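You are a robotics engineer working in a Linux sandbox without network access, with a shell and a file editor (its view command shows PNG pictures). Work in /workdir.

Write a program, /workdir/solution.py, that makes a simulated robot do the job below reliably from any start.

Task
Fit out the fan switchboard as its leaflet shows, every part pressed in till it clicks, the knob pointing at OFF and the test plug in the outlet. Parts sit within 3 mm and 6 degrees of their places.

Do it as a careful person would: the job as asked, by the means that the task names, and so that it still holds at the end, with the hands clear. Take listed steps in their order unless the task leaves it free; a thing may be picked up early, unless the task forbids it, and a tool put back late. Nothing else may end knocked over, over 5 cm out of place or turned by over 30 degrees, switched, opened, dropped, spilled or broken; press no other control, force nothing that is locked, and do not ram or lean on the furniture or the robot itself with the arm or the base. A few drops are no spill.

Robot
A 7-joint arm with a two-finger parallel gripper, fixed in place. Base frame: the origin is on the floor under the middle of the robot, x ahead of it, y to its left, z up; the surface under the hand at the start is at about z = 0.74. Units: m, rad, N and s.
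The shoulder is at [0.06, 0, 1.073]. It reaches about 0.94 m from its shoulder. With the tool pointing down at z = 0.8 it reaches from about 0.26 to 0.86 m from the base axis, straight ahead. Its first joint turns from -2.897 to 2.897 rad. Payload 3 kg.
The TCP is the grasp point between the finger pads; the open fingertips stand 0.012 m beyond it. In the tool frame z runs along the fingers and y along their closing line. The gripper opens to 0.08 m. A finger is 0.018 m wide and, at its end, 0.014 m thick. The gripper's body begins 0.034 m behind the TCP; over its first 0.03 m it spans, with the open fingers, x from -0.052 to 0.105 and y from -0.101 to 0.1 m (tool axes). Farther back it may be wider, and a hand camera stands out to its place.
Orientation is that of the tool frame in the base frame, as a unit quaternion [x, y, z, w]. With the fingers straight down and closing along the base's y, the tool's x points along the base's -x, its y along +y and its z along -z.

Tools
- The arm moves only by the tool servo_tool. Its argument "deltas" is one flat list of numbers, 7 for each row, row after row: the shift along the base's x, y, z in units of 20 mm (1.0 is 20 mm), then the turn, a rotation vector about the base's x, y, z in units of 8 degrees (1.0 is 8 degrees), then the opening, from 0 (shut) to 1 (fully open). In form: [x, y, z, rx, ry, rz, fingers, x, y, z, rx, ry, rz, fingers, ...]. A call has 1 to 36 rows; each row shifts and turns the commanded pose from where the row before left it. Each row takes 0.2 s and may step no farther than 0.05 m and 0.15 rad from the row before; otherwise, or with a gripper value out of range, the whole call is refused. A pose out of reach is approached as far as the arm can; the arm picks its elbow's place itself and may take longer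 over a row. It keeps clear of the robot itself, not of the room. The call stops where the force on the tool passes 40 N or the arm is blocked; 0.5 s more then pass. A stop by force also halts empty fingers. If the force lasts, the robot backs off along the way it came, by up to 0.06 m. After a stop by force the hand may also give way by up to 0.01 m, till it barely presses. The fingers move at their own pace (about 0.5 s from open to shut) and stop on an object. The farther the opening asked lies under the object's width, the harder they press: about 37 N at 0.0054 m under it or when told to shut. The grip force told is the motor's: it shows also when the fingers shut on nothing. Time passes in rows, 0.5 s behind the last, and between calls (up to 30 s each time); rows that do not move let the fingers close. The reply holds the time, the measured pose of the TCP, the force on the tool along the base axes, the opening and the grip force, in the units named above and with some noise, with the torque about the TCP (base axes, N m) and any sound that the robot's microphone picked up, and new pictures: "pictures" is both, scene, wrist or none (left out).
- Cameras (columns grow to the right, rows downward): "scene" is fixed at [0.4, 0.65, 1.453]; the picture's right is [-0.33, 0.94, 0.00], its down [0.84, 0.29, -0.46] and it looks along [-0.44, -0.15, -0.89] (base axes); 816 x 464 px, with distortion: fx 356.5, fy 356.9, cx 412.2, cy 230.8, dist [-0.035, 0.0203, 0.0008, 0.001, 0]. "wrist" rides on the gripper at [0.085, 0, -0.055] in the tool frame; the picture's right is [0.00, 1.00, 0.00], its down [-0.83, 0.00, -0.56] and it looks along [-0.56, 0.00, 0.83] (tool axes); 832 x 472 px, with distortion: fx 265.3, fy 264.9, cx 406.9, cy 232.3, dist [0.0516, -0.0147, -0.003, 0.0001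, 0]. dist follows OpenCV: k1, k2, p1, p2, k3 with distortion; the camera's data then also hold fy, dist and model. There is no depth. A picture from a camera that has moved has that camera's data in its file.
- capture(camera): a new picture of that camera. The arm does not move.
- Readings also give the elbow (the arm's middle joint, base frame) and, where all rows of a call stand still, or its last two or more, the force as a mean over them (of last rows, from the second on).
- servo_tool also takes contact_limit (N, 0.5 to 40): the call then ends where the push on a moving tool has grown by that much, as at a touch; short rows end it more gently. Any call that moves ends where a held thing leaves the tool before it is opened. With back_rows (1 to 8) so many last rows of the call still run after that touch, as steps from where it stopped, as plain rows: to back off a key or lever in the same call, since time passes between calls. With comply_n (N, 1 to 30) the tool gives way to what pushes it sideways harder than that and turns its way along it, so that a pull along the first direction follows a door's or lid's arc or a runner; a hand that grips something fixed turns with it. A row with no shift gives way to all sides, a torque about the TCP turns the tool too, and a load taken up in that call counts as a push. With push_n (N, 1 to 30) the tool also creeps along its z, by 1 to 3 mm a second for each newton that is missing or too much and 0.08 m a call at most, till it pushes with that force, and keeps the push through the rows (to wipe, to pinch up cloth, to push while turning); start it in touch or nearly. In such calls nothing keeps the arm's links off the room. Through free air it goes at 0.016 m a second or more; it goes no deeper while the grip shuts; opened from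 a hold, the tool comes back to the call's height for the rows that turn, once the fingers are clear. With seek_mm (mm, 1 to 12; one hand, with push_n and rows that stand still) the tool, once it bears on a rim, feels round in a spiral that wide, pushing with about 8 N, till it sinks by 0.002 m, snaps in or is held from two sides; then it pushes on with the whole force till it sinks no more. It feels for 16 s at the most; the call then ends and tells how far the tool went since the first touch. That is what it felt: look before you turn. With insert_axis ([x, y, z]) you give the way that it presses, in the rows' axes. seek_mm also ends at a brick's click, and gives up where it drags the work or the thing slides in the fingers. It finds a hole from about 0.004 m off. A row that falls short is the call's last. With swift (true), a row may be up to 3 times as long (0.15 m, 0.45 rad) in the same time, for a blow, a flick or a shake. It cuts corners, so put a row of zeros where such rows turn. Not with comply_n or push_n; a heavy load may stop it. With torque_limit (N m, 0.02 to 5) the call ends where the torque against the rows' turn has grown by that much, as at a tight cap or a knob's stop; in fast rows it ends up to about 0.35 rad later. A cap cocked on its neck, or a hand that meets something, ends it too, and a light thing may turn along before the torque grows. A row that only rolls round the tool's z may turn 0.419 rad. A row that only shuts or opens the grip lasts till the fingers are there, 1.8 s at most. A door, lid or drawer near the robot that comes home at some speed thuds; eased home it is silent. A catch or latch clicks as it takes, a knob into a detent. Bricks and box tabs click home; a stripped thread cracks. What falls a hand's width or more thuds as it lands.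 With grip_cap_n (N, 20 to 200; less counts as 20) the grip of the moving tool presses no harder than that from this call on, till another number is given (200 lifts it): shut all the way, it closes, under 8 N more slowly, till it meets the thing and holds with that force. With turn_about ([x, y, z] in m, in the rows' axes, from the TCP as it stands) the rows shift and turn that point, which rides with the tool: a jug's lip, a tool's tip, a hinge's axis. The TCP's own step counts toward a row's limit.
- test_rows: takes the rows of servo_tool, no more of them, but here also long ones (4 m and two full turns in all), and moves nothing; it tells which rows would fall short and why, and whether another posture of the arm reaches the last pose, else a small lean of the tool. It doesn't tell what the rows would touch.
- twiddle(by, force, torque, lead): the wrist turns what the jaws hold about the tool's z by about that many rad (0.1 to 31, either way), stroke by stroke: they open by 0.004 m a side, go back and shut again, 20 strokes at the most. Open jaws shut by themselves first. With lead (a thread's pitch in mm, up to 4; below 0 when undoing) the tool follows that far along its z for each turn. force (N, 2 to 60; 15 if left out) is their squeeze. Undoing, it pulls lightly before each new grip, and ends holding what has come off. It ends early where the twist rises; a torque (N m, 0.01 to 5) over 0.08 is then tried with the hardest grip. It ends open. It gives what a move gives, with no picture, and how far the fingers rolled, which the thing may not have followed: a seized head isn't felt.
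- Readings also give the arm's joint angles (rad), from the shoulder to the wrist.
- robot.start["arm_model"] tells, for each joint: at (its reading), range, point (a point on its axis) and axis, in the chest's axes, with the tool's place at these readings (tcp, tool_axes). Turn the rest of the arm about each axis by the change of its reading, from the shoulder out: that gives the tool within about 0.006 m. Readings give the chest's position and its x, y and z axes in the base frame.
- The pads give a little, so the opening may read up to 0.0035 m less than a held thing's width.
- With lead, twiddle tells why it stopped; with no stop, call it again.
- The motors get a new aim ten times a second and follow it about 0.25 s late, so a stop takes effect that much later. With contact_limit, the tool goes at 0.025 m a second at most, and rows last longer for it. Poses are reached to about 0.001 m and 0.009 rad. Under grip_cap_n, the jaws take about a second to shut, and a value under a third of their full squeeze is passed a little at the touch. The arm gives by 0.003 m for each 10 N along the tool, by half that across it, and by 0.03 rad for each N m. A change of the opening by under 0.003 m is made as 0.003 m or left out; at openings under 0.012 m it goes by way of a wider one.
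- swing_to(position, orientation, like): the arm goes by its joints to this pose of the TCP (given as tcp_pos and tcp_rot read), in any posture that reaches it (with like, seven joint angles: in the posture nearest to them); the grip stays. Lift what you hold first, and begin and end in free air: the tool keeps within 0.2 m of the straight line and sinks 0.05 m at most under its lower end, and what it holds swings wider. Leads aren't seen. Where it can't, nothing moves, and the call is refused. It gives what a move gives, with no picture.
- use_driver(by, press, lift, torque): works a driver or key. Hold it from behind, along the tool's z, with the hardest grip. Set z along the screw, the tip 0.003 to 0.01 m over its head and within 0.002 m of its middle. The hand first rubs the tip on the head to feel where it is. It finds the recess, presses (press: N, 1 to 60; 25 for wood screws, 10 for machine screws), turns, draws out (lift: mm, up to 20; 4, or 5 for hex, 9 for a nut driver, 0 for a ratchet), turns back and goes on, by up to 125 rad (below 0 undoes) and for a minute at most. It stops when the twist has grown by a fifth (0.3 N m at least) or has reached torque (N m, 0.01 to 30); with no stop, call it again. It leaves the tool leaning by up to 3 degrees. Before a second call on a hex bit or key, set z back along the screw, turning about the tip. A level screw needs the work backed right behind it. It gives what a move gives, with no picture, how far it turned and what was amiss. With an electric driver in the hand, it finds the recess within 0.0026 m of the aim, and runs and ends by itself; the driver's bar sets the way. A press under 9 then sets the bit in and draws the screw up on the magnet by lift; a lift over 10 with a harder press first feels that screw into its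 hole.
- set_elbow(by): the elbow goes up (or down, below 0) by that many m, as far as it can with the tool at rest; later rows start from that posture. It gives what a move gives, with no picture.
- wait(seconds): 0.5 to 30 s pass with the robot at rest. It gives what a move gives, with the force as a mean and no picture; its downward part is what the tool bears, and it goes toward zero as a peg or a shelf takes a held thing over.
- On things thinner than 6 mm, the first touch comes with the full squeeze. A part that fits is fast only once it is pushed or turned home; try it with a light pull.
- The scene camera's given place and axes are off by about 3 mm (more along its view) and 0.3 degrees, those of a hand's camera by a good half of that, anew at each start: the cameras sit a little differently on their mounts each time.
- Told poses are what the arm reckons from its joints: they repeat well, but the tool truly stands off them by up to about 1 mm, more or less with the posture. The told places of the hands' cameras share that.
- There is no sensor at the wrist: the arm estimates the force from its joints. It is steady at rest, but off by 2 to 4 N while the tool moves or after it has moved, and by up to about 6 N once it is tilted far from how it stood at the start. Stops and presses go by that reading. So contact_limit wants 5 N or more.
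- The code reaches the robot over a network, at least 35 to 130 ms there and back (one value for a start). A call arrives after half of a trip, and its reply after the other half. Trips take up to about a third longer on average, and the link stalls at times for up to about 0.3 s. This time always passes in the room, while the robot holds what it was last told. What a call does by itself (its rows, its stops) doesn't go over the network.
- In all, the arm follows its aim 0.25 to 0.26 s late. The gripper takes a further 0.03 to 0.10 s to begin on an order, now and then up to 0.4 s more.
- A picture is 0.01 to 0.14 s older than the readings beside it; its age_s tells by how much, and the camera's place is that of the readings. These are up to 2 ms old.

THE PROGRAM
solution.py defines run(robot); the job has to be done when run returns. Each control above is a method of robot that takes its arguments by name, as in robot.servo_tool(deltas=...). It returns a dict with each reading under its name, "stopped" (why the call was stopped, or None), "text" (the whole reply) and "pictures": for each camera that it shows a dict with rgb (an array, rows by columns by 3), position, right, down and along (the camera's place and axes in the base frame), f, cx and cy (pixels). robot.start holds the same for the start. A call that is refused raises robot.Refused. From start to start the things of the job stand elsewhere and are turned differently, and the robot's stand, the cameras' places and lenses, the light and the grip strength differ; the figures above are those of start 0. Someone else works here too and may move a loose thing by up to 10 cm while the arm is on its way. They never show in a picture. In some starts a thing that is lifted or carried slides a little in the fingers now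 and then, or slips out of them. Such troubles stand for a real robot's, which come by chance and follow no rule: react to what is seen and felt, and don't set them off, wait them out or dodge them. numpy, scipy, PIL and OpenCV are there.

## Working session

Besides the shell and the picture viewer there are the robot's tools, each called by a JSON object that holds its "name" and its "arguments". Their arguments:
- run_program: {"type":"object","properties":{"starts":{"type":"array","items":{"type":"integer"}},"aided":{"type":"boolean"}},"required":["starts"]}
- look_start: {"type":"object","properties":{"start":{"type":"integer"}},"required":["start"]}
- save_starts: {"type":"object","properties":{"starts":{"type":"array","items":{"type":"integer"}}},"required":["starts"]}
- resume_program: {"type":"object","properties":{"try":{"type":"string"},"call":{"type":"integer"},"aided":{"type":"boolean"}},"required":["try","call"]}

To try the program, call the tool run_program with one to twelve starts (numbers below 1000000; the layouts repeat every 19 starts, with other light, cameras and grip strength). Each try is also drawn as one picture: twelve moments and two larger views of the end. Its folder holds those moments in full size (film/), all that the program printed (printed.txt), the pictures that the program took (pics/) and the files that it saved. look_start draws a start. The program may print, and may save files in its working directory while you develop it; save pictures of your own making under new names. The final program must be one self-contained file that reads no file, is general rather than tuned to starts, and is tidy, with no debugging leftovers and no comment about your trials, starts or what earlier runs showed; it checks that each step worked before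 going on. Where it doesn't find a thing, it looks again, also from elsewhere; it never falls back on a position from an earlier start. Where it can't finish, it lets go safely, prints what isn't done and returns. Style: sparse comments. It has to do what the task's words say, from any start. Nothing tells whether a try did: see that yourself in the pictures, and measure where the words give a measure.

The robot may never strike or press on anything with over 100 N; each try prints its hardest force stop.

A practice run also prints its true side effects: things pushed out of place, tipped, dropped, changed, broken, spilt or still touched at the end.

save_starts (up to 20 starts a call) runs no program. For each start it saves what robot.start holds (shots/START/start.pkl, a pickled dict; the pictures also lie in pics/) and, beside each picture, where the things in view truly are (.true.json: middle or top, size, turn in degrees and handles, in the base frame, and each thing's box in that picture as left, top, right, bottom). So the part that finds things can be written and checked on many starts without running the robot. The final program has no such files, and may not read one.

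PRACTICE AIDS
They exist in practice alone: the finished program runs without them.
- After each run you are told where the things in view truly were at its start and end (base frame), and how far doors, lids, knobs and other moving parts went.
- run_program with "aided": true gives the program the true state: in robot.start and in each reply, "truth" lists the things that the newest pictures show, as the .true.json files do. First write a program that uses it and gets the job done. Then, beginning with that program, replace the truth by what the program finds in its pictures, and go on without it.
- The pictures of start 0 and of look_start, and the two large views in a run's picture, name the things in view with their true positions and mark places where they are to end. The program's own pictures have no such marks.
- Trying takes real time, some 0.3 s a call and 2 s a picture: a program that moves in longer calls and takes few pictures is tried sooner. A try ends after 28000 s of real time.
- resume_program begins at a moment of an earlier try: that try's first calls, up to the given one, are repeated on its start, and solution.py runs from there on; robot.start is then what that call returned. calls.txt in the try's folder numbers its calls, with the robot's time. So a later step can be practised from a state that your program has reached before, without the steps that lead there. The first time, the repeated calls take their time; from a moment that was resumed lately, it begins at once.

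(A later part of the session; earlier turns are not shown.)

```bash
cd /workdir && cat src/h_job.py
```

```text
# ---------------------------------------------------------------- the job

CAMERA = np.array([0.085, 0, -0.055])
# The camera's place over the bench in mm, and the hand's heading and pitch in degrees.
LOOKOUTS = ((0, -40, 270, 90, -28), (-200, -60, 230, 25, -12), (-120, -170, 220, 75, -10),
            (140, -170, 220, 110, -10), (200, 20, 220, 180, -12), (190, 130, 230, 200, -12),
            (-100, 100, 240, 180, -20))
FAR_LOOKOUTS = ((-240, 120, 270, 180, -20), (-290, -60, 260, 25, -12), (290, 0, 250, 180, -12),
                (280, 140, 260, 200, -12))
SURE, FOUND, FOUND_IN_HAND = 1.5, 0.95, 0.8
STEPS_PER_PART = 36


def overlaps(shape, place, things):
    return any(other.holds(apply(inv(where) @ place, shape.skin[0] - 3 * MM * shape.skin[1])).mean()
               > 0.08 for other, where in things)


def unclaimed(spots, things):
    for shape, place in things:
        spots = spots[norm(spots - apply(place, shape.middle), axis=1) > 0.025]
    return spots


class Job:
    def __init__(self, robot):
        self.arm = Arm(robot)
        self.parts = parts_in_order()
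        self.bench = None
        self.mount = np.eye(4)
        self.held = self.grip = self.hold = self.grasp = self.mishap = None

    # ------------------------------------------------------------ moving and looking

    def go(self, goal):
        load = np.zeros((1, 3))
        if self.held:
            shape = self.held.shape
            load = apply(inv(self.hold), np.vstack([shape.skin[0], shape.corners]))
        if not self.arm.move(*plan_route(self.bench, self.arm.tool, goal, self.arm.gap, load)):
            raise Trouble("the arm was stopped on its way")
        if norm((self.arm.tool - goal)[:3, 3]) > 3 * MM:
            self.arm.move(goal)

    def look(self):
        self.arm.stay(pictures="wrist")
        picture = self.arm.state["pictures"]["wrist"]
        return View(picture, self.arm.tool, self.arm.opening, self.mount)

    def find_board(self):
        """Looks down from above, to both sides if need be, until the board is seen."""
        self.arm.gap = 0.08
        start = self.arm.tool
        spots = grid(spaced(-0.9, 0.9, 0.008), spaced(-0.9, 0.9, 0.008), [TABLE]).reshape(-1, 3)
        spots = spots[np.abs(norm(spots[:, :2], axis=1) - 0.58) < 0.3]
        for aside in (0, -25, 25, -50, 50):
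            heading = np.arctan2(start[1, 3], start[0, 3]) + aside * DEG
            self.arm.move(at_height(self.arm.tool, HIGH), hand_pose(
                (0.5 * np.cos(heading), 0.5 * np.sin(heading), HIGH), heading, -30 * DEG))
            view = self.look()
            green = view.colours[(*view.cells(view.project(spots)), MAT)] > 0.5
            if green.sum() > 100:
                on_mat = spots[within(wrapped(spots[green, :2]), spots[:, :2])]
                board = search(BOARD, on_mat, [view], tries=3)[0]
                if board.merit > 0.8:
                    self.bench = Bench(board.place, self.parts)
                    return
        raise Trouble("the switchboard is not to be seen")

    def walk_round(self, lookouts):
        views = []
        for lookout in lookouts:
            x, y, z, heading, pitch = lookout + CHANCE.uniform(-1, 1, 5) * (
                [25, 15, 10, 12, 4] if self.parts[0].surveys else 0)
            hand = hand_pose((0, 0, 0), heading * DEG, pitch * DEG)
            for share in (1, 0.75, 0.5):
                eye = np.array([x * share, y * share, z]) * MM
                goal = self.bench.frame @ nudged(hand, eye - apply(hand, CAMERA))
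                if self.arm.reaches(goal):
                    self.go(goal)
                    views.append(self.look())
                    break
        if len(views) < 3:
            self.arm.untwist()
            raise Trouble("the arm cannot get round the bench")
        return views

    def calibrate(self, views):
        """Fits the board together with how the camera sits on its mount."""
        def fit_from(start):
            def model(amounts):
                return start @ pose(amounts[:3], amounts[3:6]), pose(amounts[6:9], amounts[9:])
            amounts, agreement = match_edges(
                self.bench.assembly, views, model, np.r_[leeway(3, [0.3, 0.3, 2]), leeway(2, 0.3)],
                reaches=(6, 4, 3, 2, 1.5, 1.2))
            return agreement, *model(amounts)

        spots = self.bench.floor[::4, ::4].reshape(-1, 3)
        spots = spots[norm(spots - self.bench.frame[:3, 3], axis=1) < 0.12]
        seen = search(BOARD, spots, views, tries=1)[0].place
        if seen[:3, 0] @ self.bench.board[:3, 0] < 0:
            seen = seen @ HALF_TURN
        agreement, board, self.mount = max(fit_from(self.bench.board), fit_from(seen),
                                           key=lambda found: found[0])
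        if agreement < 0.3:
            raise Trouble("the switchboard cannot be made out")
        for view in views:
            view.mount = self.mount
        if not self.parts[0].offered and end_dividers(board, views).argmax():
            board = fit_from(board @ HALF_TURN)[1]
        self.bench = Bench(board, self.parts)

    def find_in_seat(self, part, views):
        if not part.offered:
            return False
        seat = self.bench.seat(part)
        near = best_views(views, apply(seat, part.shape.corners), 3)
        places = [nudged(seat, Z * part.stroke * share) for share in (0, 0.5, 1)]
        sighting = track(part.shape, places, near, leeway([1, 1, 2], 1), leeway(3, 5),
                         self.bench.things())
        if sighting.merit > FOUND and sighting.edges > (0.45 if self.arm.clicked else 0.55):
            part.place = sighting.place
        else:
            self.arm.clicked = False
        return part.place is not None

    def places_to_fall(self, part, views):
        """Areas where the part may lie aslant: where its colour shows, or near the last mishap."""
        patches, _, anywhere = (unclaimed(spots, self.bench.things(part)[1:])
                                for spots in self.bench.spots())
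        for spots in (patches, anywhere):
            for spot in likely_spots(part.shape, spots, views, 2):
                yield spot + raised(filling(disc(24), 2), 0)
            if self.mishap is not None:
                yield spots[norm((spots - self.mishap)[:, :2], axis=1) < 0.15]
            if spots is patches:
                yield self.bench.spots_on_board()

    def find_fallen(self, part, views, merit):
        """Searches more thoroughly, for a sighting with more than that merit."""
        others = [(other.shape, other.place) for other in self.parts
                  if other is not part and other.place is not None]
        for area in filter(len, self.places_to_fall(part, views)):
            for sighting in search_by_edges(part.shape, area, views, self.bench.things(part)):
                if sighting.merit > merit and sighting.edges > 0.5 and not overlaps(
                        part.shape, sighting.place, others):
                    part.place, merit = sighting.place, sighting.merit
            if merit > SURE:
                break

    def find_parts(self, views):
        """Gives each loose part the best sighting that no other thing accounts for."""
        loose = [part for part in self.parts if not part.home]
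        for part in loose:
            part.place = None
        merits = {loose[0]: SURE if self.find_in_seat(loose[0], views) else FOUND}
        sightings = []
        for spots, least in zip(self.bench.spots(), (1.3, 1.2, 1.1)):
            things = self.bench.things()
            for shape in dict.fromkeys(part.shape for part in loose if part.place is None):
                found = search(shape, unclaimed(spots, things[1:]), views, things)
                sightings += zip(repeat(shape), found)
            sightings.sort(key=lambda pair: -pair[1].merit - 10 * pair[0].radius)
            for shape, sighting in sightings:
                wanted = [part for part in loose if part.shape is shape and part.place is None]
                if wanted and sighting.merit > least and not overlaps(
                        shape, sighting.place, self.bench.things()):
                    wanted[0].place, merits[wanted[0]] = sighting.place, sighting.merit
        if merits[loose[0]] < SURE and (loose[0].place is None or self.mishap is not None):
            self.find_fallen(loose[0], views, merits[loose[0]])

    def survey(self, part):
        """Looks the bench over; from farther out as well where the part keeps giving trouble."""
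        self.arm.gap = 0.08
        views = self.walk_round(LOOKOUTS + FAR_LOOKOUTS * (part.surveys >= 2))
        part.surveys += 1
        self.calibrate(views)
        self.bench.outline_mat(views)
        self.find_parts(views)
        self.bench.map_the_rest(views)

    def look_again(self, part, places, likely, possible):
        """Puts right the part's place from where the hand is; tells whether it showed clearly."""
        others = self.bench.things(part)
        sighting = track(part.shape, places, [self.look()], likely, possible, others)
        part.place = sighting.place if sighting.merit > FOUND or sighting.edges > 0.75 else None
        if part.place is None:
            raise Trouble(f"the {part.name} is not where it was")
        return sighting.edges > 0.55

    def look_in_hand(self, view):
        """Puts right how the part is held: squared by the fingers, slid down, or as it lay."""
        self.check_hold()
        squared, as_it_lay = view.tool @ inv([self.grip.tool, self.hold])
        slid, *slid_far = (nudged(squared, -Z * slide * MM) for slide in (4, 11, 18))
        places = [squared, slid, as_it_lay, *slid_far]
        sighting = track(self.held.shape, places, [view], leeway([1.5, 1, 0.7], [0.25, 0.25, 0.3]),
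                         leeway([4, 1, 4], [1.5, 8, 1.5]), tool=view.tool)
        if sighting.merit > FOUND_IN_HAND:
            self.hold = inv(sighting.place) @ view.tool
        return sighting.merit > FOUND_IN_HAND

    # ------------------------------------------------------------ handling

    def check_hold(self):
        if self.arm.opening < 0.012:
            raise Trouble(f"the {self.held.name} has left the fingers")

    def take(self, part):
        """Picks the part up; returns where it is to be set down, or None for its seat."""
        part.presses = 0
        if self.arm.cramped:
            self.arm.untwist()
        for _ in range(4):
            plan = (plan_move(self.bench, self.arm, part, part.grips)
                    or plan_move(self.bench, self.arm, part, makeshift_grips(part)))
            if plan is None:
                raise Trouble(f"the hand finds no way to take the {part.name}")
            planned, grip, rest = plan
            self.grip, self.grasp, self.arm.gap = grip, taking(planned, grip), grip.gap
            self.go(nudged(self.grasp, Z * HOVER))
            clear = self.look_again(part, [planned], leeway([2, 2, 0.7], [0.4, 0.4, 2]),
                                    leeway(4, 5))
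            shift, rise, turn = part.misfit(planned)
            if max(shift, abs(rise)) < 3 * MM and turn < 6 * DEG:
                break
            if not clear:
                raise Trouble(f"the {part.name} is not where it was")
        else:
            raise Trouble(f"the {part.name} is not seen the same way twice")
        self.grasp = taking(part.place, grip)
        self.arm.move(nudged(self.grasp, Z * (HOVER - 0.01)), self.grasp, contact_limit=8)
        if norm((self.arm.tool - self.grasp)[:3, 3]) > 2.5 * MM:
            raise Trouble(f"the fingers met something on the way to the {part.name}")
        self.arm.set_gap(0)
        self.held, self.hold = part, inv(part.place) @ self.grasp
        part.place, self.arm.clicked = None, False
        if not -grip.give < self.arm.opening - grip.width < 2 * MM:
            raise Trouble(f"the fingers did not get hold of the {part.name}")
        self.arm.shift(Z * HOVER, step=0.015)
        self.check_hold()
        return rest

    def let_go(self, slack):
        if self.arm.opening > 0.012:
            self.held.place = self.arm.tool @ inv(self.hold)
        self.held = None
        self.arm.set_gap(self.arm.opening + slack)
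        self.arm.shift(Z * HOVER, step=0.015)

    def lower_and_let_go(self, release):
        self.arm.move(nudged(release, -Z * 7 * MM), step=3 * MM, contact_limit=6)
        self.let_go(slack=8 * MM)

    def set_down(self, part, rest):
        self.go(nudged(setting_down(part, rest, self.hold[None])[0], Z * 0.025))
        self.look_in_hand(self.look())
        self.lower_and_let_go(setting_down(part, rest, self.hold[None])[0])
        part.place = rest
        part.tried_grasps.append(self.grasp)

    def line_up(self, part):
        """Brings the held part just over its seat, going by one picture of both.

        Returns the tool's pose for the seated part."""
        view = self.look()
        if not self.look_in_hand(view):
            raise Trouble(f"the {part.name} cannot be made out in the fingers")
        board, agreement = fit(self.bench.assembly, self.bench.board, [view],
                               leeway([1, 1, 0.5], [0.1, 0.1, 0.3]),
                               [(part.shape, view.tool @ inv(self.hold))])
        if agreement < 0.3:
            raise Trouble("the switchboard is not where it was")
        seated = board @ part.seat @ self.hold
        if lean(seated) > 14 * DEG:
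            raise Trouble(f"the {part.name} has turned in the fingers")
        ready = nudged(seated, Z * (part.stroke + 3 * MM))
        self.arm.move(at_height(seated, view.tool[2, 3]), ready, step=0.012)
        return seated

    def feel_in(self, part):
        """Feels for the seat with the held part and pushes it in; tells whether it entered."""
        seated = self.line_up(part)
        self.arm.stay(push_n=26, seek_mm=3, insert_axis=[0, 0, -1])
        self.check_hold()
        if not self.arm.clicked and (self.arm.tool - seated)[2, 3] > part.stroke - 3 * MM:
            self.arm.move(nudged(seated, Z * (part.stroke + 0.02)))
            return False
        self.arm.push_until_click()
        return True

    def insert(self, part):
        self.go(nudged(self.bench.seat(part) @ self.hold, Z * (part.stroke + 0.02)))
        part.offered = True
        if part.shape is FRAME:
            self.arm.move(nudged(self.line_up(part), Z * (part.stroke - 3 * MM)), contact_limit=6)
        elif not any(self.feel_in(part) for _ in range(3)):
            raise Trouble(f"the {part.name} does not go in")
        self.let_go(slack=5 * MM)
        self.inspect(part)

    def press(self, part):
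        part.presses += 1
        for x, y, z, gap in part.press_points:
            touch = self.bench.seat(part) @ hand_pose((x, y, z + 0.012), np.pi)
            self.arm.gap = gap
            self.go(nudged(touch, Z * (part.stroke + 0.012)))
            self.arm.move(touch, contact_limit=8)
            self.arm.push_until_click()
            self.arm.shift(Z * HOVER)
            if self.arm.clicked:
                break
        self.arm.gap = 0.07
        self.inspect(part)

    def ease_frame_down(self, part):
        """Slides the frame, with both fingertips, off the modules' edges where it rides on them."""
        seat, ways, tried = self.bench.seat(part), np.array([X, -X, Y, -Y]), np.zeros(4)
        for _ in range(4):
            offset, corners = part.seen_from(seat), raised(box(180, 45), 0)
            moves = apply(offset, corners) - corners
            slide = moves[moves[:, 2] > moves[:, 2].max() - 3 * MM].mean(0)
            choice = np.argmax(ways @ (offset[2, :3] / DEG - 3 * slide / MM) - 8 * tried)
            tried[choice] += 1
            way = ways[choice]
            touch = hand_pose(Z * 16.5 * MM - way * ((part.shape.corners @ way).max() + 9 * MM),
                              np.pi if way[0] else np.pi / 2)
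            beside, beyond = (seat @ nudged(touch, way * by * MM) for by in (-8, 2))
            self.arm.gap = 0.07 if way[1] else 0.05
            self.go(nudged(beside, Z * 0.025))
            if self.arm.move(beside, contact_limit=8):
                self.arm.move(beyond, step=3 * MM, contact_limit=10)
            self.arm.move(at_height(beside, self.arm.tool[2, 3]), nudged(beside, Z * HOVER))
            self.inspect(part)
            if self.is_started(part):
                return

    def turn_to_off(self, knob):
        """Turns the seated knob on its shaft, the short way round."""
        seat, grips = self.bench.seat(knob), knob.grips[knob.grips.seats]
        ends = seat @ grips.tool
        starts = seat @ pose(turn=Z * turn_between(seat, knob.place)[2]) @ grips.tool
        best = np.argmin(grips.cost + wrist_costs(starts) + wrist_costs(ends)
                         + np.abs(wrist_turn(starts) - wrist_turn(ends)))
        self.arm.gap = grips.gap[best]
        self.go(nudged(starts[best], Z * HOVER))
        if self.arm.move(starts[best], contact_limit=8):
            self.arm.set_gap(0)
            self.arm.move(ends[best], torque_limit=0.6)
            self.arm.set_gap(grips.gap[best])
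        self.arm.shift(Z * HOVER)
        self.inspect(knob)

    def inspect(self, part):
        seat = self.bench.seat(part)
        if self.arm.clicked:
            self.look_again(part, [seat], leeway([0.7, 0.7, 2], 0.7), leeway([1, 1, 3], 1))
        else:
            self.look_again(part, [nudged(seat, Z * 2 * MM), part.place], leeway(3, 5),
                            leeway(4, 5))
        if self.arm.clicked and part.shape is not KNOB and not self.is_home(part):
            raise Trouble(f"the {part.name} has clicked but is not seen in its place")

    def is_home(self, part):
        if not self.arm.clicked:
            return False
        shift, rise, turn = part.misfit(self.bench.seat(part))
        return shift < 3 * MM and abs(rise) < 4.5 * MM and turn < part.play

    def is_started(self, part):
        shift, rise, turn = part.misfit(self.bench.seat(part))
        return shift < 2.5 * MM and rise < part.stroke - 2.5 * MM and turn < 6 * DEG

    def rides_on_modules(self, part):
        shift, _, turn = part.misfit(self.bench.seat(part))
        near = shift < 5 * MM and turn < 12 * DEG
        return part.shape is FRAME and near and not self.is_started(part)

    # ------------------------------------------------------------ the steps

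    def advance(self, part):
        self.grasp = None
        if self.arm.is_twisted():
            self.arm.untwist()
        if part.place is None:
            self.survey(part)
            if part.place is None:
                raise Trouble(f"the {part.name} is not to be seen")
        elif self.arm.clicked and part.shape is KNOB:
            self.turn_to_off(part)
        elif self.is_started(part) and part.presses < 2:
            self.press(part)
        elif self.rides_on_modules(part):
            self.ease_frame_down(part)
        elif (rest := self.take(part)) is None:
            self.insert(part)
        else:
            self.set_down(part, rest)
        part.home = self.is_home(part)

    def free_hand(self):
        """Puts back what the hand still holds, and lifts the hand."""
        if self.held and self.arm.opening > 0.012:
            self.arm.move(*plan_route(self.bench, self.arm.tool, nudged(self.grasp, Z * 0.02),
                                      self.arm.gap, apply(inv(self.hold), self.held.shape.corners)))
            self.lower_and_let_go(self.grasp)
        elif self.held:
            self.held = None
        if self.arm.tool[2, 3] < TABLE + 0.1:
            self.arm.shift(Z * HOVER)

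    def install(self, part):
        """Works on the part until it is home; after any trouble the bench is looked over anew."""
        self.arm.clicked = False
        reason = f"the {part.name} did not click home"
        for _ in range(STEPS_PER_PART):
            if part.home:
                break
            try:
                self.advance(part)
            except (Trouble, self.arm.robot.Refused) as trouble:
                reason = trouble
                if self.grasp is not None:
                    part.tried_grasps.append(self.grasp)
                    self.mishap = self.arm.tool[:3, 3]
                self.free_hand()
                part.place = None
        if not part.home:
            raise Trouble(reason)

    def work(self):
        self.find_board()
        for part in self.parts:
            self.install(part)

    def withdraw(self):
        self.free_hand()
        self.arm.move(at_height(self.arm.tool, max(self.arm.tool[2, 3], TABLE + 0.22)))


def run(robot):
    job = Job(robot)
    try:
        job.work()
    except Exception as trouble:
        print(f"Stopped: {trouble}.")
    job.withdraw()
    left = [part.name for part in job.parts if not part.home]
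    print(f"Not fitted: {', '.join(left)}." if left else "All parts have clicked home.")
```

```bash
cd /workdir && cat dev/hooks.py && cat dev/build.py && cat dev/tum.py && cat dev/hard.py dev/tfind.py dev/lib.py
```

```text
# ---- dev hooks
import pickle, time, traceback
np.set_printoptions(precision=1, suppress=True, linewidth=200)
_LOG = open('log.txt', 'w')
_J = {}
def _t(): return _J['job'].arm.state.get('t', 0) if 'job' in _J else 0
def log(*a, show=False):
    s = f'{_t():6.1f} ' + ' '.join(str(x) for x in a)
    _LOG.write(s + '\n'); _LOG.flush()
    if show: print(s)
def _e(a, b):
    d = inv(b) @ a; return np.r_[d[:3, 3] / MM, Rotation.from_matrix(d[:3, :3]).as_rotvec() / DEG]
def _b(p):
    j = _J['job']
    return None if p is None else _e(p, j.bench.board) if j.bench else p[:3, 3]
_N = dict(calls=0, views=0)
_init = Job.__init__
def _i(self, robot):
    _init(self, robot); _J['job'] = self
    for p in self.parts[:OPT.get('SKIP', 0)]: p.home = True
Job.__init__ = _i
_follow = Arm.follow
def _f(self, way, **o):
    r = _follow(self, way, **o); _N['calls'] += -(-(len(way) - 1) // 36)
    extra = [l[:60] for l in self.state['text'].splitlines() if l.startswith(('heard', 'stopped', 'the tool went'))]
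    log(f"   #{_N['calls']} n{len(way)-1}", o or '', _b(self.tool), 'miss', _e(self.tool, way[-1]), 'F', self.state['ft_force'], f'op {self.opening*1000:.1f}', 'q', np.array(self.state['joint angles'])[[2,4,5,6]], extra or '')
    return r
Arm.follow = _f
_reach = Arm.reaches
def _r(self, *s):
    r = _reach(self, *s); _N['calls'] += 1
    if not r: log('   no reach', _b(s[-1]))
    return r
Arm.reaches = _r
_look = Job.look
def _l(self):
    v = _look(self); _N['views'] += 1
    p = dict(self.arm.state['pictures']['wrist']); p['tool'] = v.tool; p['opening'] = self.arm.opening; p['truth'] = self.arm.state.get('truth'); p['mount'] = self.mount
    if self.bench: p['board'] = self.bench.board
    p['parts'] = [(q.name, q.place, q.home) for q in self.parts]; p['held'] = self.held and (self.held.name, self.hold)
    pickle.dump(p, open(f"v{_N['views']:03d}.pkl", 'wb')); log('  view', _N['views'])
    return v
Job.look = _l
_track = track
def track(shape, places, views, likely, possible, others=(), tool=None):
    s = _track(shape, places, views, likely, possible, others, tool); place = places[0]
    log('  track', _b(s.place), 'moved', _e(s.place, place), f'e{s.edges:.2f} c{s.colour:.2f} m{s.marks:.2f}')
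    return s
_plan = plan_move
def plan_move(bench, arm, part, grips):
    t0 = time.process_time(); r = _plan(bench, arm, part, grips)
    if r is None: log(' no plan', part.name, show=True); return r
    log(' plan', part.name, '' if grips is part.grips else 'MAKESHIFT', 'grip', _e(r[1].tool, DOWN), f'gap {r[1].gap*1000:.0f}', 'rest', _b(r[2]), f'{time.process_time()-t0:.1f}s')
    return r
def _wrap(name, after=None):
    f = getattr(Job, name)
    def g(self, *a, **k):
        log(name, *[x.name for x in a if isinstance(x, Part)], f"(call {_N['calls']})")
        try: r = f(self, *a, **k)
        except Trouble as t:
            if name == 'advance': log('TROUBLE', t, show='practice' not in str(t))
            raise
        if after: after(self, *a)
        return r
    setattr(Job, name, g)
def _sv(self, part):
    log(' board', self.bench.board[:3, 3] * 1000, 'mount', _e(self.mount, np.eye(4)))
    for p in self.parts:
        if not p.home: log('  ', p.name, _b(p.place))
    h = np.maximum(self.bench.heights(self.bench.things()), self.bench.leaflets)
    im = np.dstack([self.bench.clutter * 5000, h * 3000, self.bench.mat * 60]).clip(0, 255).astype(np.uint8)
    cv2.imwrite(f'map{_N["views"]}.png', np.rot90(im))
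_wrap('survey', _sv)
for _n in ('advance', 'take', 'insert', 'set_down', 'press', 'free_hand', 'line_up', 'ease_frame_down', 'turn_to_off'): _wrap(_n)
_wrap('inspect', lambda self, part: log(' seen', part.name, 'click' if self.arm.clicked else 'no click', _e(part.seen_from(self.bench.seat(part)), np.eye(4))))
_run = run
def run(robot):
    try: _run(robot)
    except Exception:
        log(traceback.format_exc(), show=True)
    log('end', _N, show=True)
if OPT.get('DROP'):
    _go = Job.go; _rng = np.random.default_rng(); _drops = {}
    def _g(self, goal):
        if self.held and _drops.get(self.held.name, 0) < OPT.get('MAXD', 1) and _rng.random() < OPT['DROP']:
            _drops[self.held.name] = _drops.get(self.held.name, 0) + 1
            load = apply(inv(self.hold), np.vstack([self.held.shape.skin[0], self.held.shape.corners]))
            way = way_through([self.arm.tool, *plan_route(self.bench, self.arm.tool, goal, self.arm.gap, load)])
            k = int(_rng.integers(0, max(1, min(len(way) - 2, 14))))
            rows = self.arm.rows(way[:k + 3]); wide = min(1, (self.arm.opening + 0.01) / 0.08)
            for i in range(k, len(rows) // 7): rows[7 * i + 6] = wide
            self.arm.state = self.arm.robot.servo_tool(deltas=rows); _N['calls'] += 1
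            log('   DROPPED', self.held.name, 'row', k, _b(self.arm.tool))
            self.arm.stay() if 0 else None
            self.arm.gap = wide * 0.08; self.arm.stay(); self.arm.set_gap(0)
            raise Trouble('practice drop')
        return _go(self, goal)
    Job.go = _g
if OPT.get('ONBOARD'):
    _rng2 = np.random.default_rng(); _done = set(); _ins = Job.insert
    def _i2(self, part):
        if part.name in _done or len(_done) >= OPT['ONBOARD']: return _ins(self, part)
        _done.add(part.name)
        goal = nudged(self.bench.seat(part) @ self.hold, Z * (part.stroke + 0.025), Z * _rng2.uniform(-1, 1))
        where = apply(self.bench.board, np.array([_rng2.uniform(-0.1, 0.1), _rng2.uniform(-0.04, 0.04), 0]))
        goal[:2, 3] = where[:2]
        if abs(wrist_turn(goal)) > 2.8: goal = nudged(goal, turn=-Z * np.sign(wrist_turn(goal)) * 0.5)
        self.go(goal)
        rows = self.arm.rows(np.array([goal, nudged(goal, np.r_[_rng2.normal(size=2) * 0.012, 0])] + [goal] * 0))
        rows[6] = min(1, (self.arm.opening + 0.01) / 0.08); self.arm.gap = rows[6] * 0.08
        self.arm.state = self.arm.robot.servo_tool(deltas=rows); self.arm.stay(); self.arm.shift(Z * 0.03); self.arm.set_gap(0)
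        log('   DROPPED', part.name, _b(self.arm.tool))
        raise Trouble('practice drop')
    Job.insert = _i2
if OPT.get('STEPS'): STEPS_PER_PART = OPT['STEPS']
if OPT.get('UPTO'):
    def _w(self):
        self.find_board()
        for part in self.parts[:OPT['UPTO']]: self.install(part)
    Job.work = _w
if OPT.get('SURVEYS'):
    _sv2 = Job.survey
    def _s2(self):
        _sv2(self)
        if _done and self.surveys >= OPT['SURVEYS']: raise SystemError('enough')
    Job.survey = _s2
_unt = Arm.untwist
def _u(self):
    log('UNTWIST', self.state['joint angles'], show=True); _unt(self); _N['calls'] += 1; log('  now', self.state['joint angles'], self.state['stopped'])
Arm.untwist = _u
if OPT.get('SKIP'):
    _fb = Job.find_board
    def _fb2(self):
        _fb(self)
        views = self.walk_round(LOOKOUTS); b = self.bench.board
        sc = [fit(self.bench.assembly, p, views, leeway(3, [0.3, 0.3, 2]))[1] + colour_match(self.bench.assembly, p[None], views)[0][0] for p in (b, b @ HALF_TURN)]
        log('orientation', sc, show=True)
        self.bench = Bench(b @ HALF_TURN if sc[1] > sc[0] else b, self.parts); self.parts[0].offered = True
    Job.find_board = _fb2
if OPT.get('TUMBLE'):
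    _r3 = np.random.default_rng()
    def _tumble(self, part):
        b = self.bench; relief = b.reliefs()[1]
        for _ in range(3000):
            q = np.array([_r3.uniform(-0.25, 0.25), _r3.uniform(-0.12, 0.2), _r3.uniform(0.035, 0.07)])
            if _r3.random() < 0.6: q[1] = _r3.uniform(0.15, 0.21)
            goal = hand_pose(apply(b.frame, q), _r3.uniform(0, 7), _r3.uniform(-55, 55) * DEG)
            pts = apply(goal @ inv(self.hold), part.shape.corners)
            low = pts.copy(); low[:, 2] = TABLE + 0.005
            if wrist_costs(goal[None])[0] < 3 and relief.hand_room(goal[None], self.arm.opening + 0.02)[0] > 0.004 and relief.room(pts).min() > 0.003 and relief.room(low).min() > 0 and self.arm.reaches(nudged(goal, Z * 0.05), goal): break
        self.go(nudged(goal, Z * 0.03)); self.arm.move(goal, contact_limit=6)
        self.arm.set_gap(self.arm.opening + 0.015); self.arm.stay(); self.held = None; self.arm.shift(Z * 0.05)
        part.place = None; self.mishap = self.arm.tool[:3, 3]; part.tried_grasps.clear(); part.surveys = 1
        log('TUMBLED', part.name, _b(goal))
        _J['n'] = _J.get('n', 0) + 1
    Job.insert = _tumble
    def _w3(self):
        self.find_board()
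        part = self.parts[OPT['TUMBLE'] - 1]
        self.parts.insert(0, self.parts.pop(OPT['TUMBLE'] - 1))
        adv = Job.advance; steps = [0]; hist = []
        def a2(s, p):
            n = _J.get('n', 0); steps[0] += 1
            try: adv(s, p)
            finally:
                if _J.get('n', 0) > n:
                    hist.append(steps[0]); steps[0] = 0
                    if len(hist) > OPT.get('ROUNDS', 5): raise SystemError(f'done {hist}')
                if steps[0] > 16: raise SystemError(f'STUCK {hist}')
        Job.advance = a2
        global STEPS_PER_PART
        STEPS_PER_PART = 500
        self.install(part)
    Job.work = _w3
import glob,sys
s=''.join(open(f).read() for f in sorted(glob.glob('/workdir/src/[a-z]_*.py')))
mode=sys.argv[1] if len(sys.argv)>1 else 'hooks'
if mode!='final':
    s+='\n\nOPT=dict('+','.join(sys.argv[2:])+')\n'+open(f'/workdir/dev/{mode}.py').read()
open('/workdir/solution.py','w').write(s)
# usage: tum.py RUN name : steps with the truth of that thing beside each view that was tracked
exec(open('/workdir/dev/lib.py').read())
import re
R=glob.glob('/workdir/runs/'+sys.argv[1])[0]+'/'; name=sys.argv[2]
lo,hi=(float(x) for x in sys.argv[3:5]) if len(sys.argv)>3 else (0,1e9)
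last=None; tr=''
def up(rv):
    m=Rotation.from_rotvec(np.array(rv)*DEG).as_matrix(); return f'tilt {np.arccos(m[2,2].clip(-1,1))/DEG:.0f} up {m[2].round(2)}'
def nums(s): return [float(x) for x in s.split()]
for l in open(R+'log.txt'):
    try: t=float(l[:6])
    except: continue
    if not lo<=t<=hi: continue
    l=l[6:].rstrip()
    m=re.match(r'\s+view (\d+)',l)
    if m:
        p=load(R+f'v{int(m[1]):03d}.pkl'); last=int(m[1])
        for x in p.get('truth') or []:
            if name in x['name'] and 'board' in p: tr=f"TRUE {(apply(inv(p['board']),np.array(x['centre']))*1000).round()} tilt {x.get('tilt',0)}"
        continue
    part=[q for q in parts_in_order() if name in q.name][0] if 'part' not in dir() else part
    def mid(v): return (apply(pose(np.array(v[:3])*MM,np.array(v[3:])*DEG),part.shape.middle)*1000).round()
    if l.startswith('   track'):
        v=nums(re.search(r'\[(.*?)\]',l)[1]); print(f'{t:6.0f} v{last} track',mid(v),up(v[3:]),l[l.rindex(']')+1:],tr)
    elif l.startswith('    ') and name in l and '#' not in l:
        m=re.search(r'\[(.*?)\]',l); v=m and nums(m[1]); print(f'{t:6.0f} v{last} SURVEY',*((mid(v),up(v[3:])) if v else ['None']),tr)
    elif l.startswith('  plan'):
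        g,*r=[nums(x) for x in re.findall(r'\[(.*?)\]',l)]; T=DOWN@pose(np.array(g[:3])*MM,np.array(g[3:])*DEG)
        print(f'{t:6.0f}  plan','MAKESHIFT'*('MAKESHIFT' in l),'tips',(apply(T,Z*.012)*1000).round(),'along',T[:3,2].round(1),'across',T[:3,1].round(1),re.search(r'gap \d+',l)[0],*((mid(r[0]),up(r[0][3:])) if r else ['seat']))
    elif re.search('TROUBLE|TUMBLED|DROPPED|UNTWIST',l): print(f'{t:6.0f}',l[:90])
    elif ' n1 ' in l: print(f'{t:6.0f}     ',re.search(r'op \S+',l)[0])
# lists surveys of aided runs, with the current part's sighting and truth
exec(open('/workdir/dev/lib.py').read())
import re
KEY={'fuse':'fuse','lamp':'lamp','first switch':'switch m','second switch':'switch m','regulator':'regulator','outlet':'outlet','cover frame':'frame','knob':'knob','test plug':'plug'}
SH={p.name:p.shape for p in parts_in_order()}
out=[]
for R in sorted(glob.glob('/workdir/runs/0[2-9]*_start1[0-9][0-9]')):
    try: lines=open(R+'/log.txt').read().splitlines()
    except: continue
    if not glob.glob(R+'/v002.pkl'): continue
    cur=None; views=[]; ins=False; tool=None; mis={}
    for l in lines:
        l=l[6:]
        m=re.match(r' advance (.*) \(',l)
        if m: cur=m[1]
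        m=re.match(r'\s+#\d+ n\d+ (\{.*\})? ?\[(.*?)\]',l)
        if m: tool=[float(x) for x in m[2].split()][:3]
        if re.match(' take',l): took=True
        if re.match(' survey',l): views=[]; ins=True; took=False
        if re.match(' (TROUBLE|TUMBLED)',l) and took: mis[cur]=tool
        m=re.match(r'\s+view (\d+)',l)
        if m and ins: views.append(int(m[1]))
        if ins and cur and l.startswith('    '+cur+' '):
            ins=False
            m=re.search(r'\[(.*?)\]',l); v=m and np.array([float(x) for x in m[1].split()])
            try: p=load(R+f'/v{views[-1]+1:03d}.pkl')
            except: continue
            ts={}
            for n in views:
                for t in load(R+f'/v{n:03d}.pkl').get('truth') or []:
                    if KEY[cur] in t['name'] and 'leaflet' not in t['name']: ts[tuple(np.round(t['centre'],2))]=t
            if not ts: continue
            ts=[(apply(inv(p['board']),np.array(t['centre']))*1000,t.get('tilt',0)) for t in ts.values()]
            ok=False
            if m:
                P=pose(v[:3]*MM,v[3:]*DEG); c=apply(P,SH[cur].middle)*1000; tilt=np.arccos(P[2,2].clip(-1,1))/DEG
                ok=any(norm(c-a)<6 and abs(tilt-b)<12 for a,b in ts)
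            out.append(dict(run=R.split('/')[-1],part=cur,views=views,ok=ok,none=not m,truth=ts,mishap=mis.get(cur)))
pickle.dump(out,open('/workdir/dev/surveys.pkl','wb'))
print(len(out),sum(o['ok'] for o in out))
seen={}
for o in out:
    if not o['ok']: seen.setdefault((o['run'],o['part'],tuple((o['truth'][0][0]/8).round()*8),o['truth'][0][1]//10*10),[]).append(('N' if o['none'] else 'W')+str(o['views'][0]))
for k,v in seen.items(): print(k[0],k[1],[int(x) for x in k[2]],k[3],' '.join(v))
# usage: tfind.py run:firstview ... | ok N
exec(open('/workdir/dev/lib.py').read())
S=load('/workdir/dev/surveys.pkl')
def setup(o):
    R='/workdir/runs/'+o['run']+'/'; p=load(R+f"v{o['views'][-1]+1:03d}.pkl")
    vs=[mkview(R+f'v{n:03d}.pkl',p['mount']) for n in o['views']]
    parts=parts_in_order(); st={nm:(place,home) for nm,place,home in p['parts']}
    for q in parts: q.place,q.home=st[q.name]
    b=Bench(p['board'],parts); b.outline_mat(vs)
    part=[q for q in parts if q.name==o['part']][0]; part.home=False
    j=Job.__new__(Job); j.mishap=None if o['mishap'] is None else apply(b.board,np.array(o['mishap'])*MM)
    j.parts=[part]; j.bench=b
    class A: clicked=False
    j.arm=A()
    return j,part,vs
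def judge(o,j,part,place):
    if place is None: return 'NONE'
    P=inv(j.bench.board)@place; c=apply(P,part.shape.middle)*1000; tilt=np.arccos(P[2,2].clip(-1,1))/DEG
    a,t=min(o['truth'],key=lambda x:norm(x[0]-c))
    return f"{'ok   ' if norm(c-a)<6 and abs(tilt-t)<12 else 'WRONG'} off {norm(c-a):.0f} tilt {tilt:.0f}/{t}"
def pick(args):
    if args[0]=='ok':
        c=[o for o in S if o['ok'] and o['mishap'] is not None]; return c[::len(c)//int(args[1])]
    return [o for a in args for o in S if o['run'].replace('start','')==a.split(':')[0] and str(o['views'][0]) in a.split(':')[1].split(',')]
if __name__=='__main__':
    for o in pick(sys.argv[1:]):
        j,part,vs=setup(o); t0=time.time(); j.find_parts(vs)
        print(o['run'],o['views'][0],part.name,judge(o,j,part,part.place),f'{time.time()-t0:.0f}s',flush=True)
import glob,pickle,time,sys
for _f in sorted(glob.glob('/workdir/src/[a-z]_*.py')): exec(compile(open(_f).read(),_f,'exec'))
np.set_printoptions(precision=2,suppress=True,linewidth=170)
def load(f): return pickle.load(open(f,'rb'))
def mkview(f,mount=np.eye(4)):
    p=load(f); tool=p['tool'] if 'tool' in p else None
    if tool is None: tool=np.eye(4); tool[:3,:3]=p['R']; tool[:3,3]=p['tcp']
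    v=View(p,tool,p['opening'],mount); v.truth=p.get('truth') or []; v.name=f.split('/')[-1]; return v
KINDS=dict(fuse=FUSE,lamp=LAMP,switch=SWITCH,regulator=REGULATOR,outlet=OUTLET,frame=FRAME,knob=KNOB,plug=PLUG)
def truths(views):
    out=[]
    for v in views:
        for t in v.truth:
            k=[k for k in KINDS if k in t['name'] and 'leaflet' not in t['name']]
            if k and not any(o[0]==k[0] and norm(np.array(o[1]['centre'])-t['centre'])<.005 for o in out): out.append((k[0],t))
    return out
def draw(shape,place,view,z=4,pad=12,others=()):
    pts,_=visible_edges(shape,place,view,others)
    c=view.project(apply(place,shape.corners)); lo=np.clip(c.min(0).astype(int)-pad,0,view.size-9); hi=np.clip(c.max(0).astype(int)+pad,lo+8,view.size)
    im=cv2.resize(view.rgb[lo[1]:hi[1],lo[0]:hi[0],::-1].astype(np.uint8),None,fx=z,fy=z,interpolation=cv2.INTER_CUBIC)
    for u in (view.project(apply(place,pts))-lo+.5)*z-.5: cv2.circle(im,(int(u[0]*16),int(u[1]*16)),14,(255,0,255),-1,cv2.LINE_AA,4)
    return im[::-1,::-1]
def tile(ims,cols,f='/workdir/v/a.png',maxw=1700):
    h=max(i.shape[0] for i in ims); w=max(i.shape[1] for i in ims); rows=-(-len(ims)//cols)
    o=np.zeros((rows*h,cols*w,3),np.uint8)
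    for k,i in enumerate(ims): o[k//cols*h:k//cols*h+i.shape[0],k%cols*w:k%cols*w+i.shape[1]]=i
    s=min(1,maxw/o.shape[1],1500/o.shape[0])
    cv2.imwrite(f,cv2.resize(o,None,fx=s,fy=s,interpolation=cv2.INTER_AREA))
def err(a,b):
    d=inv(b)@a; return np.r_[d[:3,3]/MM,Rotation.from_matrix(d[:3,:3]).as_rotvec()/DEG]
```

```bash
cd /workdir && OMP_NUM_THREADS=1 python3 dev/tum.py 038_start134 knob | cut -c1-220 | head -90
```

```text
    36 v8 SURVEY [-110.  -91.  -31.] tilt 1 up [ 0.02 -0.01  1.  ] TRUE [-109.  -90.  -26.] tilt 0
    36  plan  tips [0. 0. 6.] along [ 0.  0. -1.] across [-0.8 -0.6  0. ] gap 37 seat
    66 v9 track [-110.  -90.  -31.] tilt 2 up [-0.02  0.01  1.  ]  e0.91 c0.58 m0.67 TRUE [-109.  -90.  -30.] tilt 0
    70      op 22.7
    79      op 22.7
    80      op 37.8
    82  TUMBLED knob [ 155.6  178.7   -2.7 -139.9 -107.1   -7. ]
   112 v16 SURVEY [155. 179. -32.] tilt 2 up [ 0.02 -0.02  1.  ] TRUE [155. 179. -31.] tilt 0
   112  plan  tips [0. 0. 6.] along [ 0.  0. -1.] across [0.8 0.6 0. ] gap 37 seat
   148 v17 track [155. 179. -31.] tilt 1 up [ 0.01 -0.01  1.  ]  e0.87 c0.54 m0.82 TRUE [155. 179. -30.] tilt 0
   153      op 23.0
   160  TROUBLE the arm was stopped on its way
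   213 v28 SURVEY [-284.  141.  -28.] tilt 97 up [ 0.41 -0.9  -0.13] TRUE [-284.  140.  -26.] tilt 90
   213  plan  tips [ 0.  4. 10.] along [0. 1. 0.] across [ 1. -0. -0.] gap 37 [-148. -100.  -27.] tilt 90 up [-0. -1.  0.]
   248 v29 track [-284.  141.  -28.] tilt 88 up [-0.88 -0.48  0.03]  e0.91 c0.58 m0.68 TRUE [-284.  140.  -28.] tilt 90
   248  plan  tips [-0. -0. 10.] along [ 0.5  0.5 -0.7] across [-0.8  0.6  0. ] gap 31 [-112. -160.  -31.] tilt 0 up [0. 0. 1.]
   286 v30 track [-284.  140.  -28.] tilt 88 up [-0.88 -0.48  0.03]  e0.89 c0.79 m0.00 TRUE [-284.  140.  -28.] tilt 90
   290  TROUBLE the fingers met something on the way to the knob
   343 v41 SURVEY [-284.  141.  -28.] tilt 88 up [-0.72 -0.69  0.03] TRUE [-284.  140.  -28.] tilt 90
   343  plan  tips [ 0. -0. 10.] along [ 1.   0.2 -0. ] across [ 0.2 -1.   0. ] gap 31 [-148. -100.  -28.] tilt 90 up [-1.  0. -0.]
   380 v42 track [-283.  141.  -28.] tilt 88 up [-0.88 -0.47  0.03]  e0.91 c0.63 m0.64 TRUE [-284.  140.  -26.] tilt 90
   380  plan  tips [-0. -0. 10.] along [ 0.5  0.5 -0.7] across [-0.8  0.6  0. ] gap 37 [-112. -160.  -31.] tilt 0 up [-0.  0.  1.]
   418 v43 track [-284.  141.  -28.] tilt 88 up [-0.88 -0.47  0.03]  e0.92 c0.80 m0.00 TRUE [-284.  140.  -26.] tilt 90
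   421  TROUBLE the fingers met something on the way to the knob
   474 v54 SURVEY [-284.  141.  -28.] tilt 90 up [ 0.12 -0.99 -0.  ] TRUE [-284.  140.  -26.] tilt 90
   474  UNTWIST [1.449, -0.222, -2.354, 2.265, -0.565, 0.707, -1.562]
   514  plan  tips [-0. -0. 10.] along [0.3 0.8 0.5] across [ 0.9 -0.3  0. ] gap 37 [-112. -160.  -27.] tilt 90 up [-0. -1.  0.]
   550 v55 track [-283.  140.  -28.] tilt 87 up [-0.93 -0.37  0.05]  e0.81 c0.76 m0.30 TRUE [-284.  140.  -27.] tilt 90
   550  plan  tips [ 0.  0. 10.] along [ 1.  -0.2 -0. ] across [-0.2 -1.  -0. ] gap 31 [ -88. -104.  -27.] tilt 90 up [-1.  0.  0.]
   583 v56 track [-283.  140.  -28.] tilt 87 up [-0.89 -0.46  0.05]  e0.84 c0.64 m0.66 TRUE [-284.  140.  -27.] tilt 90
   588      op 23.0
   593 v57 track [ -89. -104.   -1.] tilt 86 up [-0.98 -0.18  0.08]  e0.67 c0.66 m0.00 TRUE [ -87. -106.    0.] tilt 98
   598      op 30.9
   600  plan  tips [ 4. -1. 10.] along [ 1.  -0.2 -0. ] across [-0.2 -1.  -0. ] gap 37 [-148. -100.  -27.] tilt 90 up [-1. -0.  0.]
   632 v58 track [ -91. -103.  -28.] tilt 90 up [-0.89 -0.45 -0.  ]  e0.92 c0.66 m0.76 TRUE [ -91. -104.  -27.] tilt 90
   632  plan  tips [ 4.  1. 10.] along [ 1.   0.2 -0. ] across [ 0.2 -1.   0. ] gap 37 [-148. -100.  -27.] tilt 90 up [-1. -0.  0.]
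   664 v59 track [ -92. -103.  -28.] tilt 90 up [-0.89 -0.46  0.  ]  e0.79 c0.68 m0.78 TRUE [ -91. -104.  -27.] tilt 90
   669      op 23.0
   674 v60 track [-150. -103.    0.] tilt 89 up [-1.   -0.    0.02]  e0.85 c0.80 m0.00 TRUE [-148. -103.    1.] tilt 90
   678      op 30.9
   680  plan  tips [ 4. -1. 10.] along [ 1.  -0.2 -0. ] across [-0.2 -1.  -0. ] gap 37 [-148. -100.  -27.] tilt 90 up [-1. -0.  0.]
   712 v61 track [-148. -103.  -27.] tilt 90 up [-0.85 -0.52  0.  ]  e0.76 c0.84 m0.74 TRUE [-147. -102.  -27.] tilt 90
   712  plan  tips [ 4.  1. 10.] along [ 1.   0.2 -0. ] across [ 0.2 -1.   0. ] gap 37 [-148. -100.  -27.] tilt 90 up [-1. -0.  0.]
   744 v62 track [-147. -102.  -28.] tilt 90 up [-0.85 -0.53  0.  ]  e0.75 c0.87 m0.81 TRUE [-147. -102.  -27.] tilt 90
   749      op 23.0
   753 v63 track [-150. -102.   -1.] tilt 89 up [-0.95 -0.32  0.02]  e0.98 c0.80 m0.00 TRUE [-149. -102.    0.] tilt 90
   757      op 31.1
   758  plan  tips [ 4. -1. 10.] along [ 1.  -0.2 -0. ] across [-0.2 -1.  -0. ] gap 37 [ -88. -104.  -28.] tilt 90 up [-1.  0. -0.]
   791 v64 track [-148. -106.  -28.] tilt 87 up [-0.95 -0.31  0.04]  e0.85 c0.86 m0.79 TRUE [-147. -106.  -27.] tilt 90
   791  plan  tips [ 4.  1. 10.] along [ 1.   0.2 -0. ] across [ 0.2 -1.   0. ] gap 37 [-148. -100.  -28.] tilt 90 up [-1. -0. -0.]
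   823 v65 track [-148. -106.  -28.] tilt 87 up [-0.95 -0.3   0.04]  e0.83 c0.85 m0.71 TRUE [-147. -106.  -27.] tilt 90
   828      op 23.0
   834 v66 track [-151. -100.   -3.] tilt 92 up [-0.98 -0.17 -0.03]  e0.84 c0.54 m0.00 TRUE [-151. -102.   -2.] tilt 93
   838      op 30.9
   839  plan  tips [ 4. -1. 10.] along [ 1.  -0.2 -0. ] across [-0.2 -1.  -0. ] gap 37 [ -88. -104.  -28.] tilt 90 up [-1.  0. -0.]
   871 v67 track [-146. -101.  -28.] tilt 90 up [-0.78 -0.63  0.  ]  e0.91 c0.56 m0.76 TRUE [-146. -101.  -27.] tilt 90
   871  plan  tips [-0. -0. 10.] along [ 0.3  0.9 -0. ] across [ 0.9 -0.3  0. ] gap 37 [-148. -100.  -27.] tilt 90 up [-0. -1.  0.]
   904 v68 track [-146. -101.  -28.] tilt 90 up [-0.8  -0.6   0.01]  e0.92 c0.44 m0.80 TRUE [-146. -101.  -27.] tilt 90
   908      op 22.9
   911  TROUBLE the arm was stopped on its way
   959 v79 SURVEY [-146. -101.  -27.] tilt 91 up [-0.98  0.2  -0.02] TRUE [-145. -100.  -27.] tilt 90
   959  plan  tips [ 4. -1. 10.] along [ 1.  -0.2 -0. ] across [-0.2 -1.  -0. ] gap 37 [ -88. -104.  -28.] tilt 90 up [-1.  0. -0.]
   994 v80 track [-146. -101.  -28.] tilt 91 up [ 0.3   0.95 -0.02]  e0.83 c0.90 m0.34 TRUE [-145. -100.  -26.] tilt 90
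   994  plan  tips [ 0. -4. 10.] along [ 0. -1.  0.] across [-1. -0.  0.] gap 37 [ -88. -104.  -27.] tilt 90 up [-0.  1.  0.]
  1027 v81 track [-146. -101.  -28.] tilt 91 up [ 0.4   0.92 -0.02]  e0.86 c0.90 m0.34 TRUE [-145. -100.  -26.] tilt 90
  1027  plan  tips [-1. -4. 10.] along [-0.3 -0.9 -0. ] across [-0.9  0.3 -0. ] gap 37 [-148. -100.  -27.] tilt 90 up [0. 1. 0.]
  1059 v82 track [-146. -101.  -28.] tilt 91 up [ 0.3   0.95 -0.02]  e0.85 c0.88 m0.32 TRUE [-145. -100.  -26.] tilt 90
  1059  plan  tips [ 0. -4. 10.] along [ 0. -1.  0.] across [-1. -0.  0.] gap 37 [ -88. -104.  -27.] tilt 90 up [-0.  1.  0.]
  1091 v83 track [-146. -101.  -28.] tilt 91 up [ 0.4   0.92 -0.02]  e0.88 c0.90 m0.34 TRUE [-145. -100.  -26.] tilt 90
  1091  TROUBLE the knob is not seen the same way twice
  1144 v94 SURVEY [-145. -100.  -27.] tilt 89 up [-0.45 -0.89  0.01] TRUE [-145. -100.  -26.] tilt 90
  1144  plan  tips [ 1.  4. 10.] along [ 0.3  0.9 -0. ] across [ 0.9 -0.3  0. ] gap 37 [ -88. -104.  -27.] tilt 90 up [-0. -1.  0.]
  1180 v95 track [-145.  -99.  -28.] tilt 90 up [-0.65 -0.76  0.01]  e0.92 c0.56 m0.78 TRUE [-145. -100.  -26.] tilt 90
  1180  plan  tips [ 1.  4. 10.] along [ 0.3  0.9 -0. ] across [ 0.9 -0.3  0. ] gap 37 [ -88. -104.  -27.] tilt 90 up [-0. -1.  0.]
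  1212 v96 track [-146. -100.  -28.] tilt 89 up [-0.68 -0.74  0.01]  e0.90 c0.55 m0.74 TRUE [-145. -100.  -26.] tilt 90
  1216      op 23.1
  1224 v97 track [ -92. -102.   -2.] tilt 89 up [-0.27 -0.96  0.02]  e0.87 c0.86 m0.00 TRUE [ -91. -101.   -0.] tilt 90
  1227      op 31.1
  1228  plan  tips [ 0.  4. 10.] along [0. 1. 0.] across [ 1. -0. -0.] gap 37 [ -88. -104.  -27.] tilt 90 up [-0. -1.  0.]
  1261 v98 track [ -91. -101.  -28.] tilt 88 up [ 0.13 -0.99  0.04]  e0.89 c0.89 m0.81 TRUE [ -90. -100.  -26.] tilt 90
  1261  plan  tips [ 0.  4. 10.] along [0. 1. 0.] across [ 1. -0. -0.] gap 37 [ -88. -104.  -27.] tilt 90 up [-0. -1.  0.]
  1293 v99 track [ -91. -101.  -28.] tilt 88 up [ 0.12 -0.99  0.04]  e0.81 c0.89 m0.73 TRUE [ -90. -100.  -26.] tilt 90
  1298      op 23.1
  1301 v100 track [ -88. -105.   -1.] tilt 91 up [ 0.07 -1.   -0.01]  e1.00 c0.87 m0.00 TRUE [ -87. -104.    1.] tilt 92
  1306      op 31.1
```

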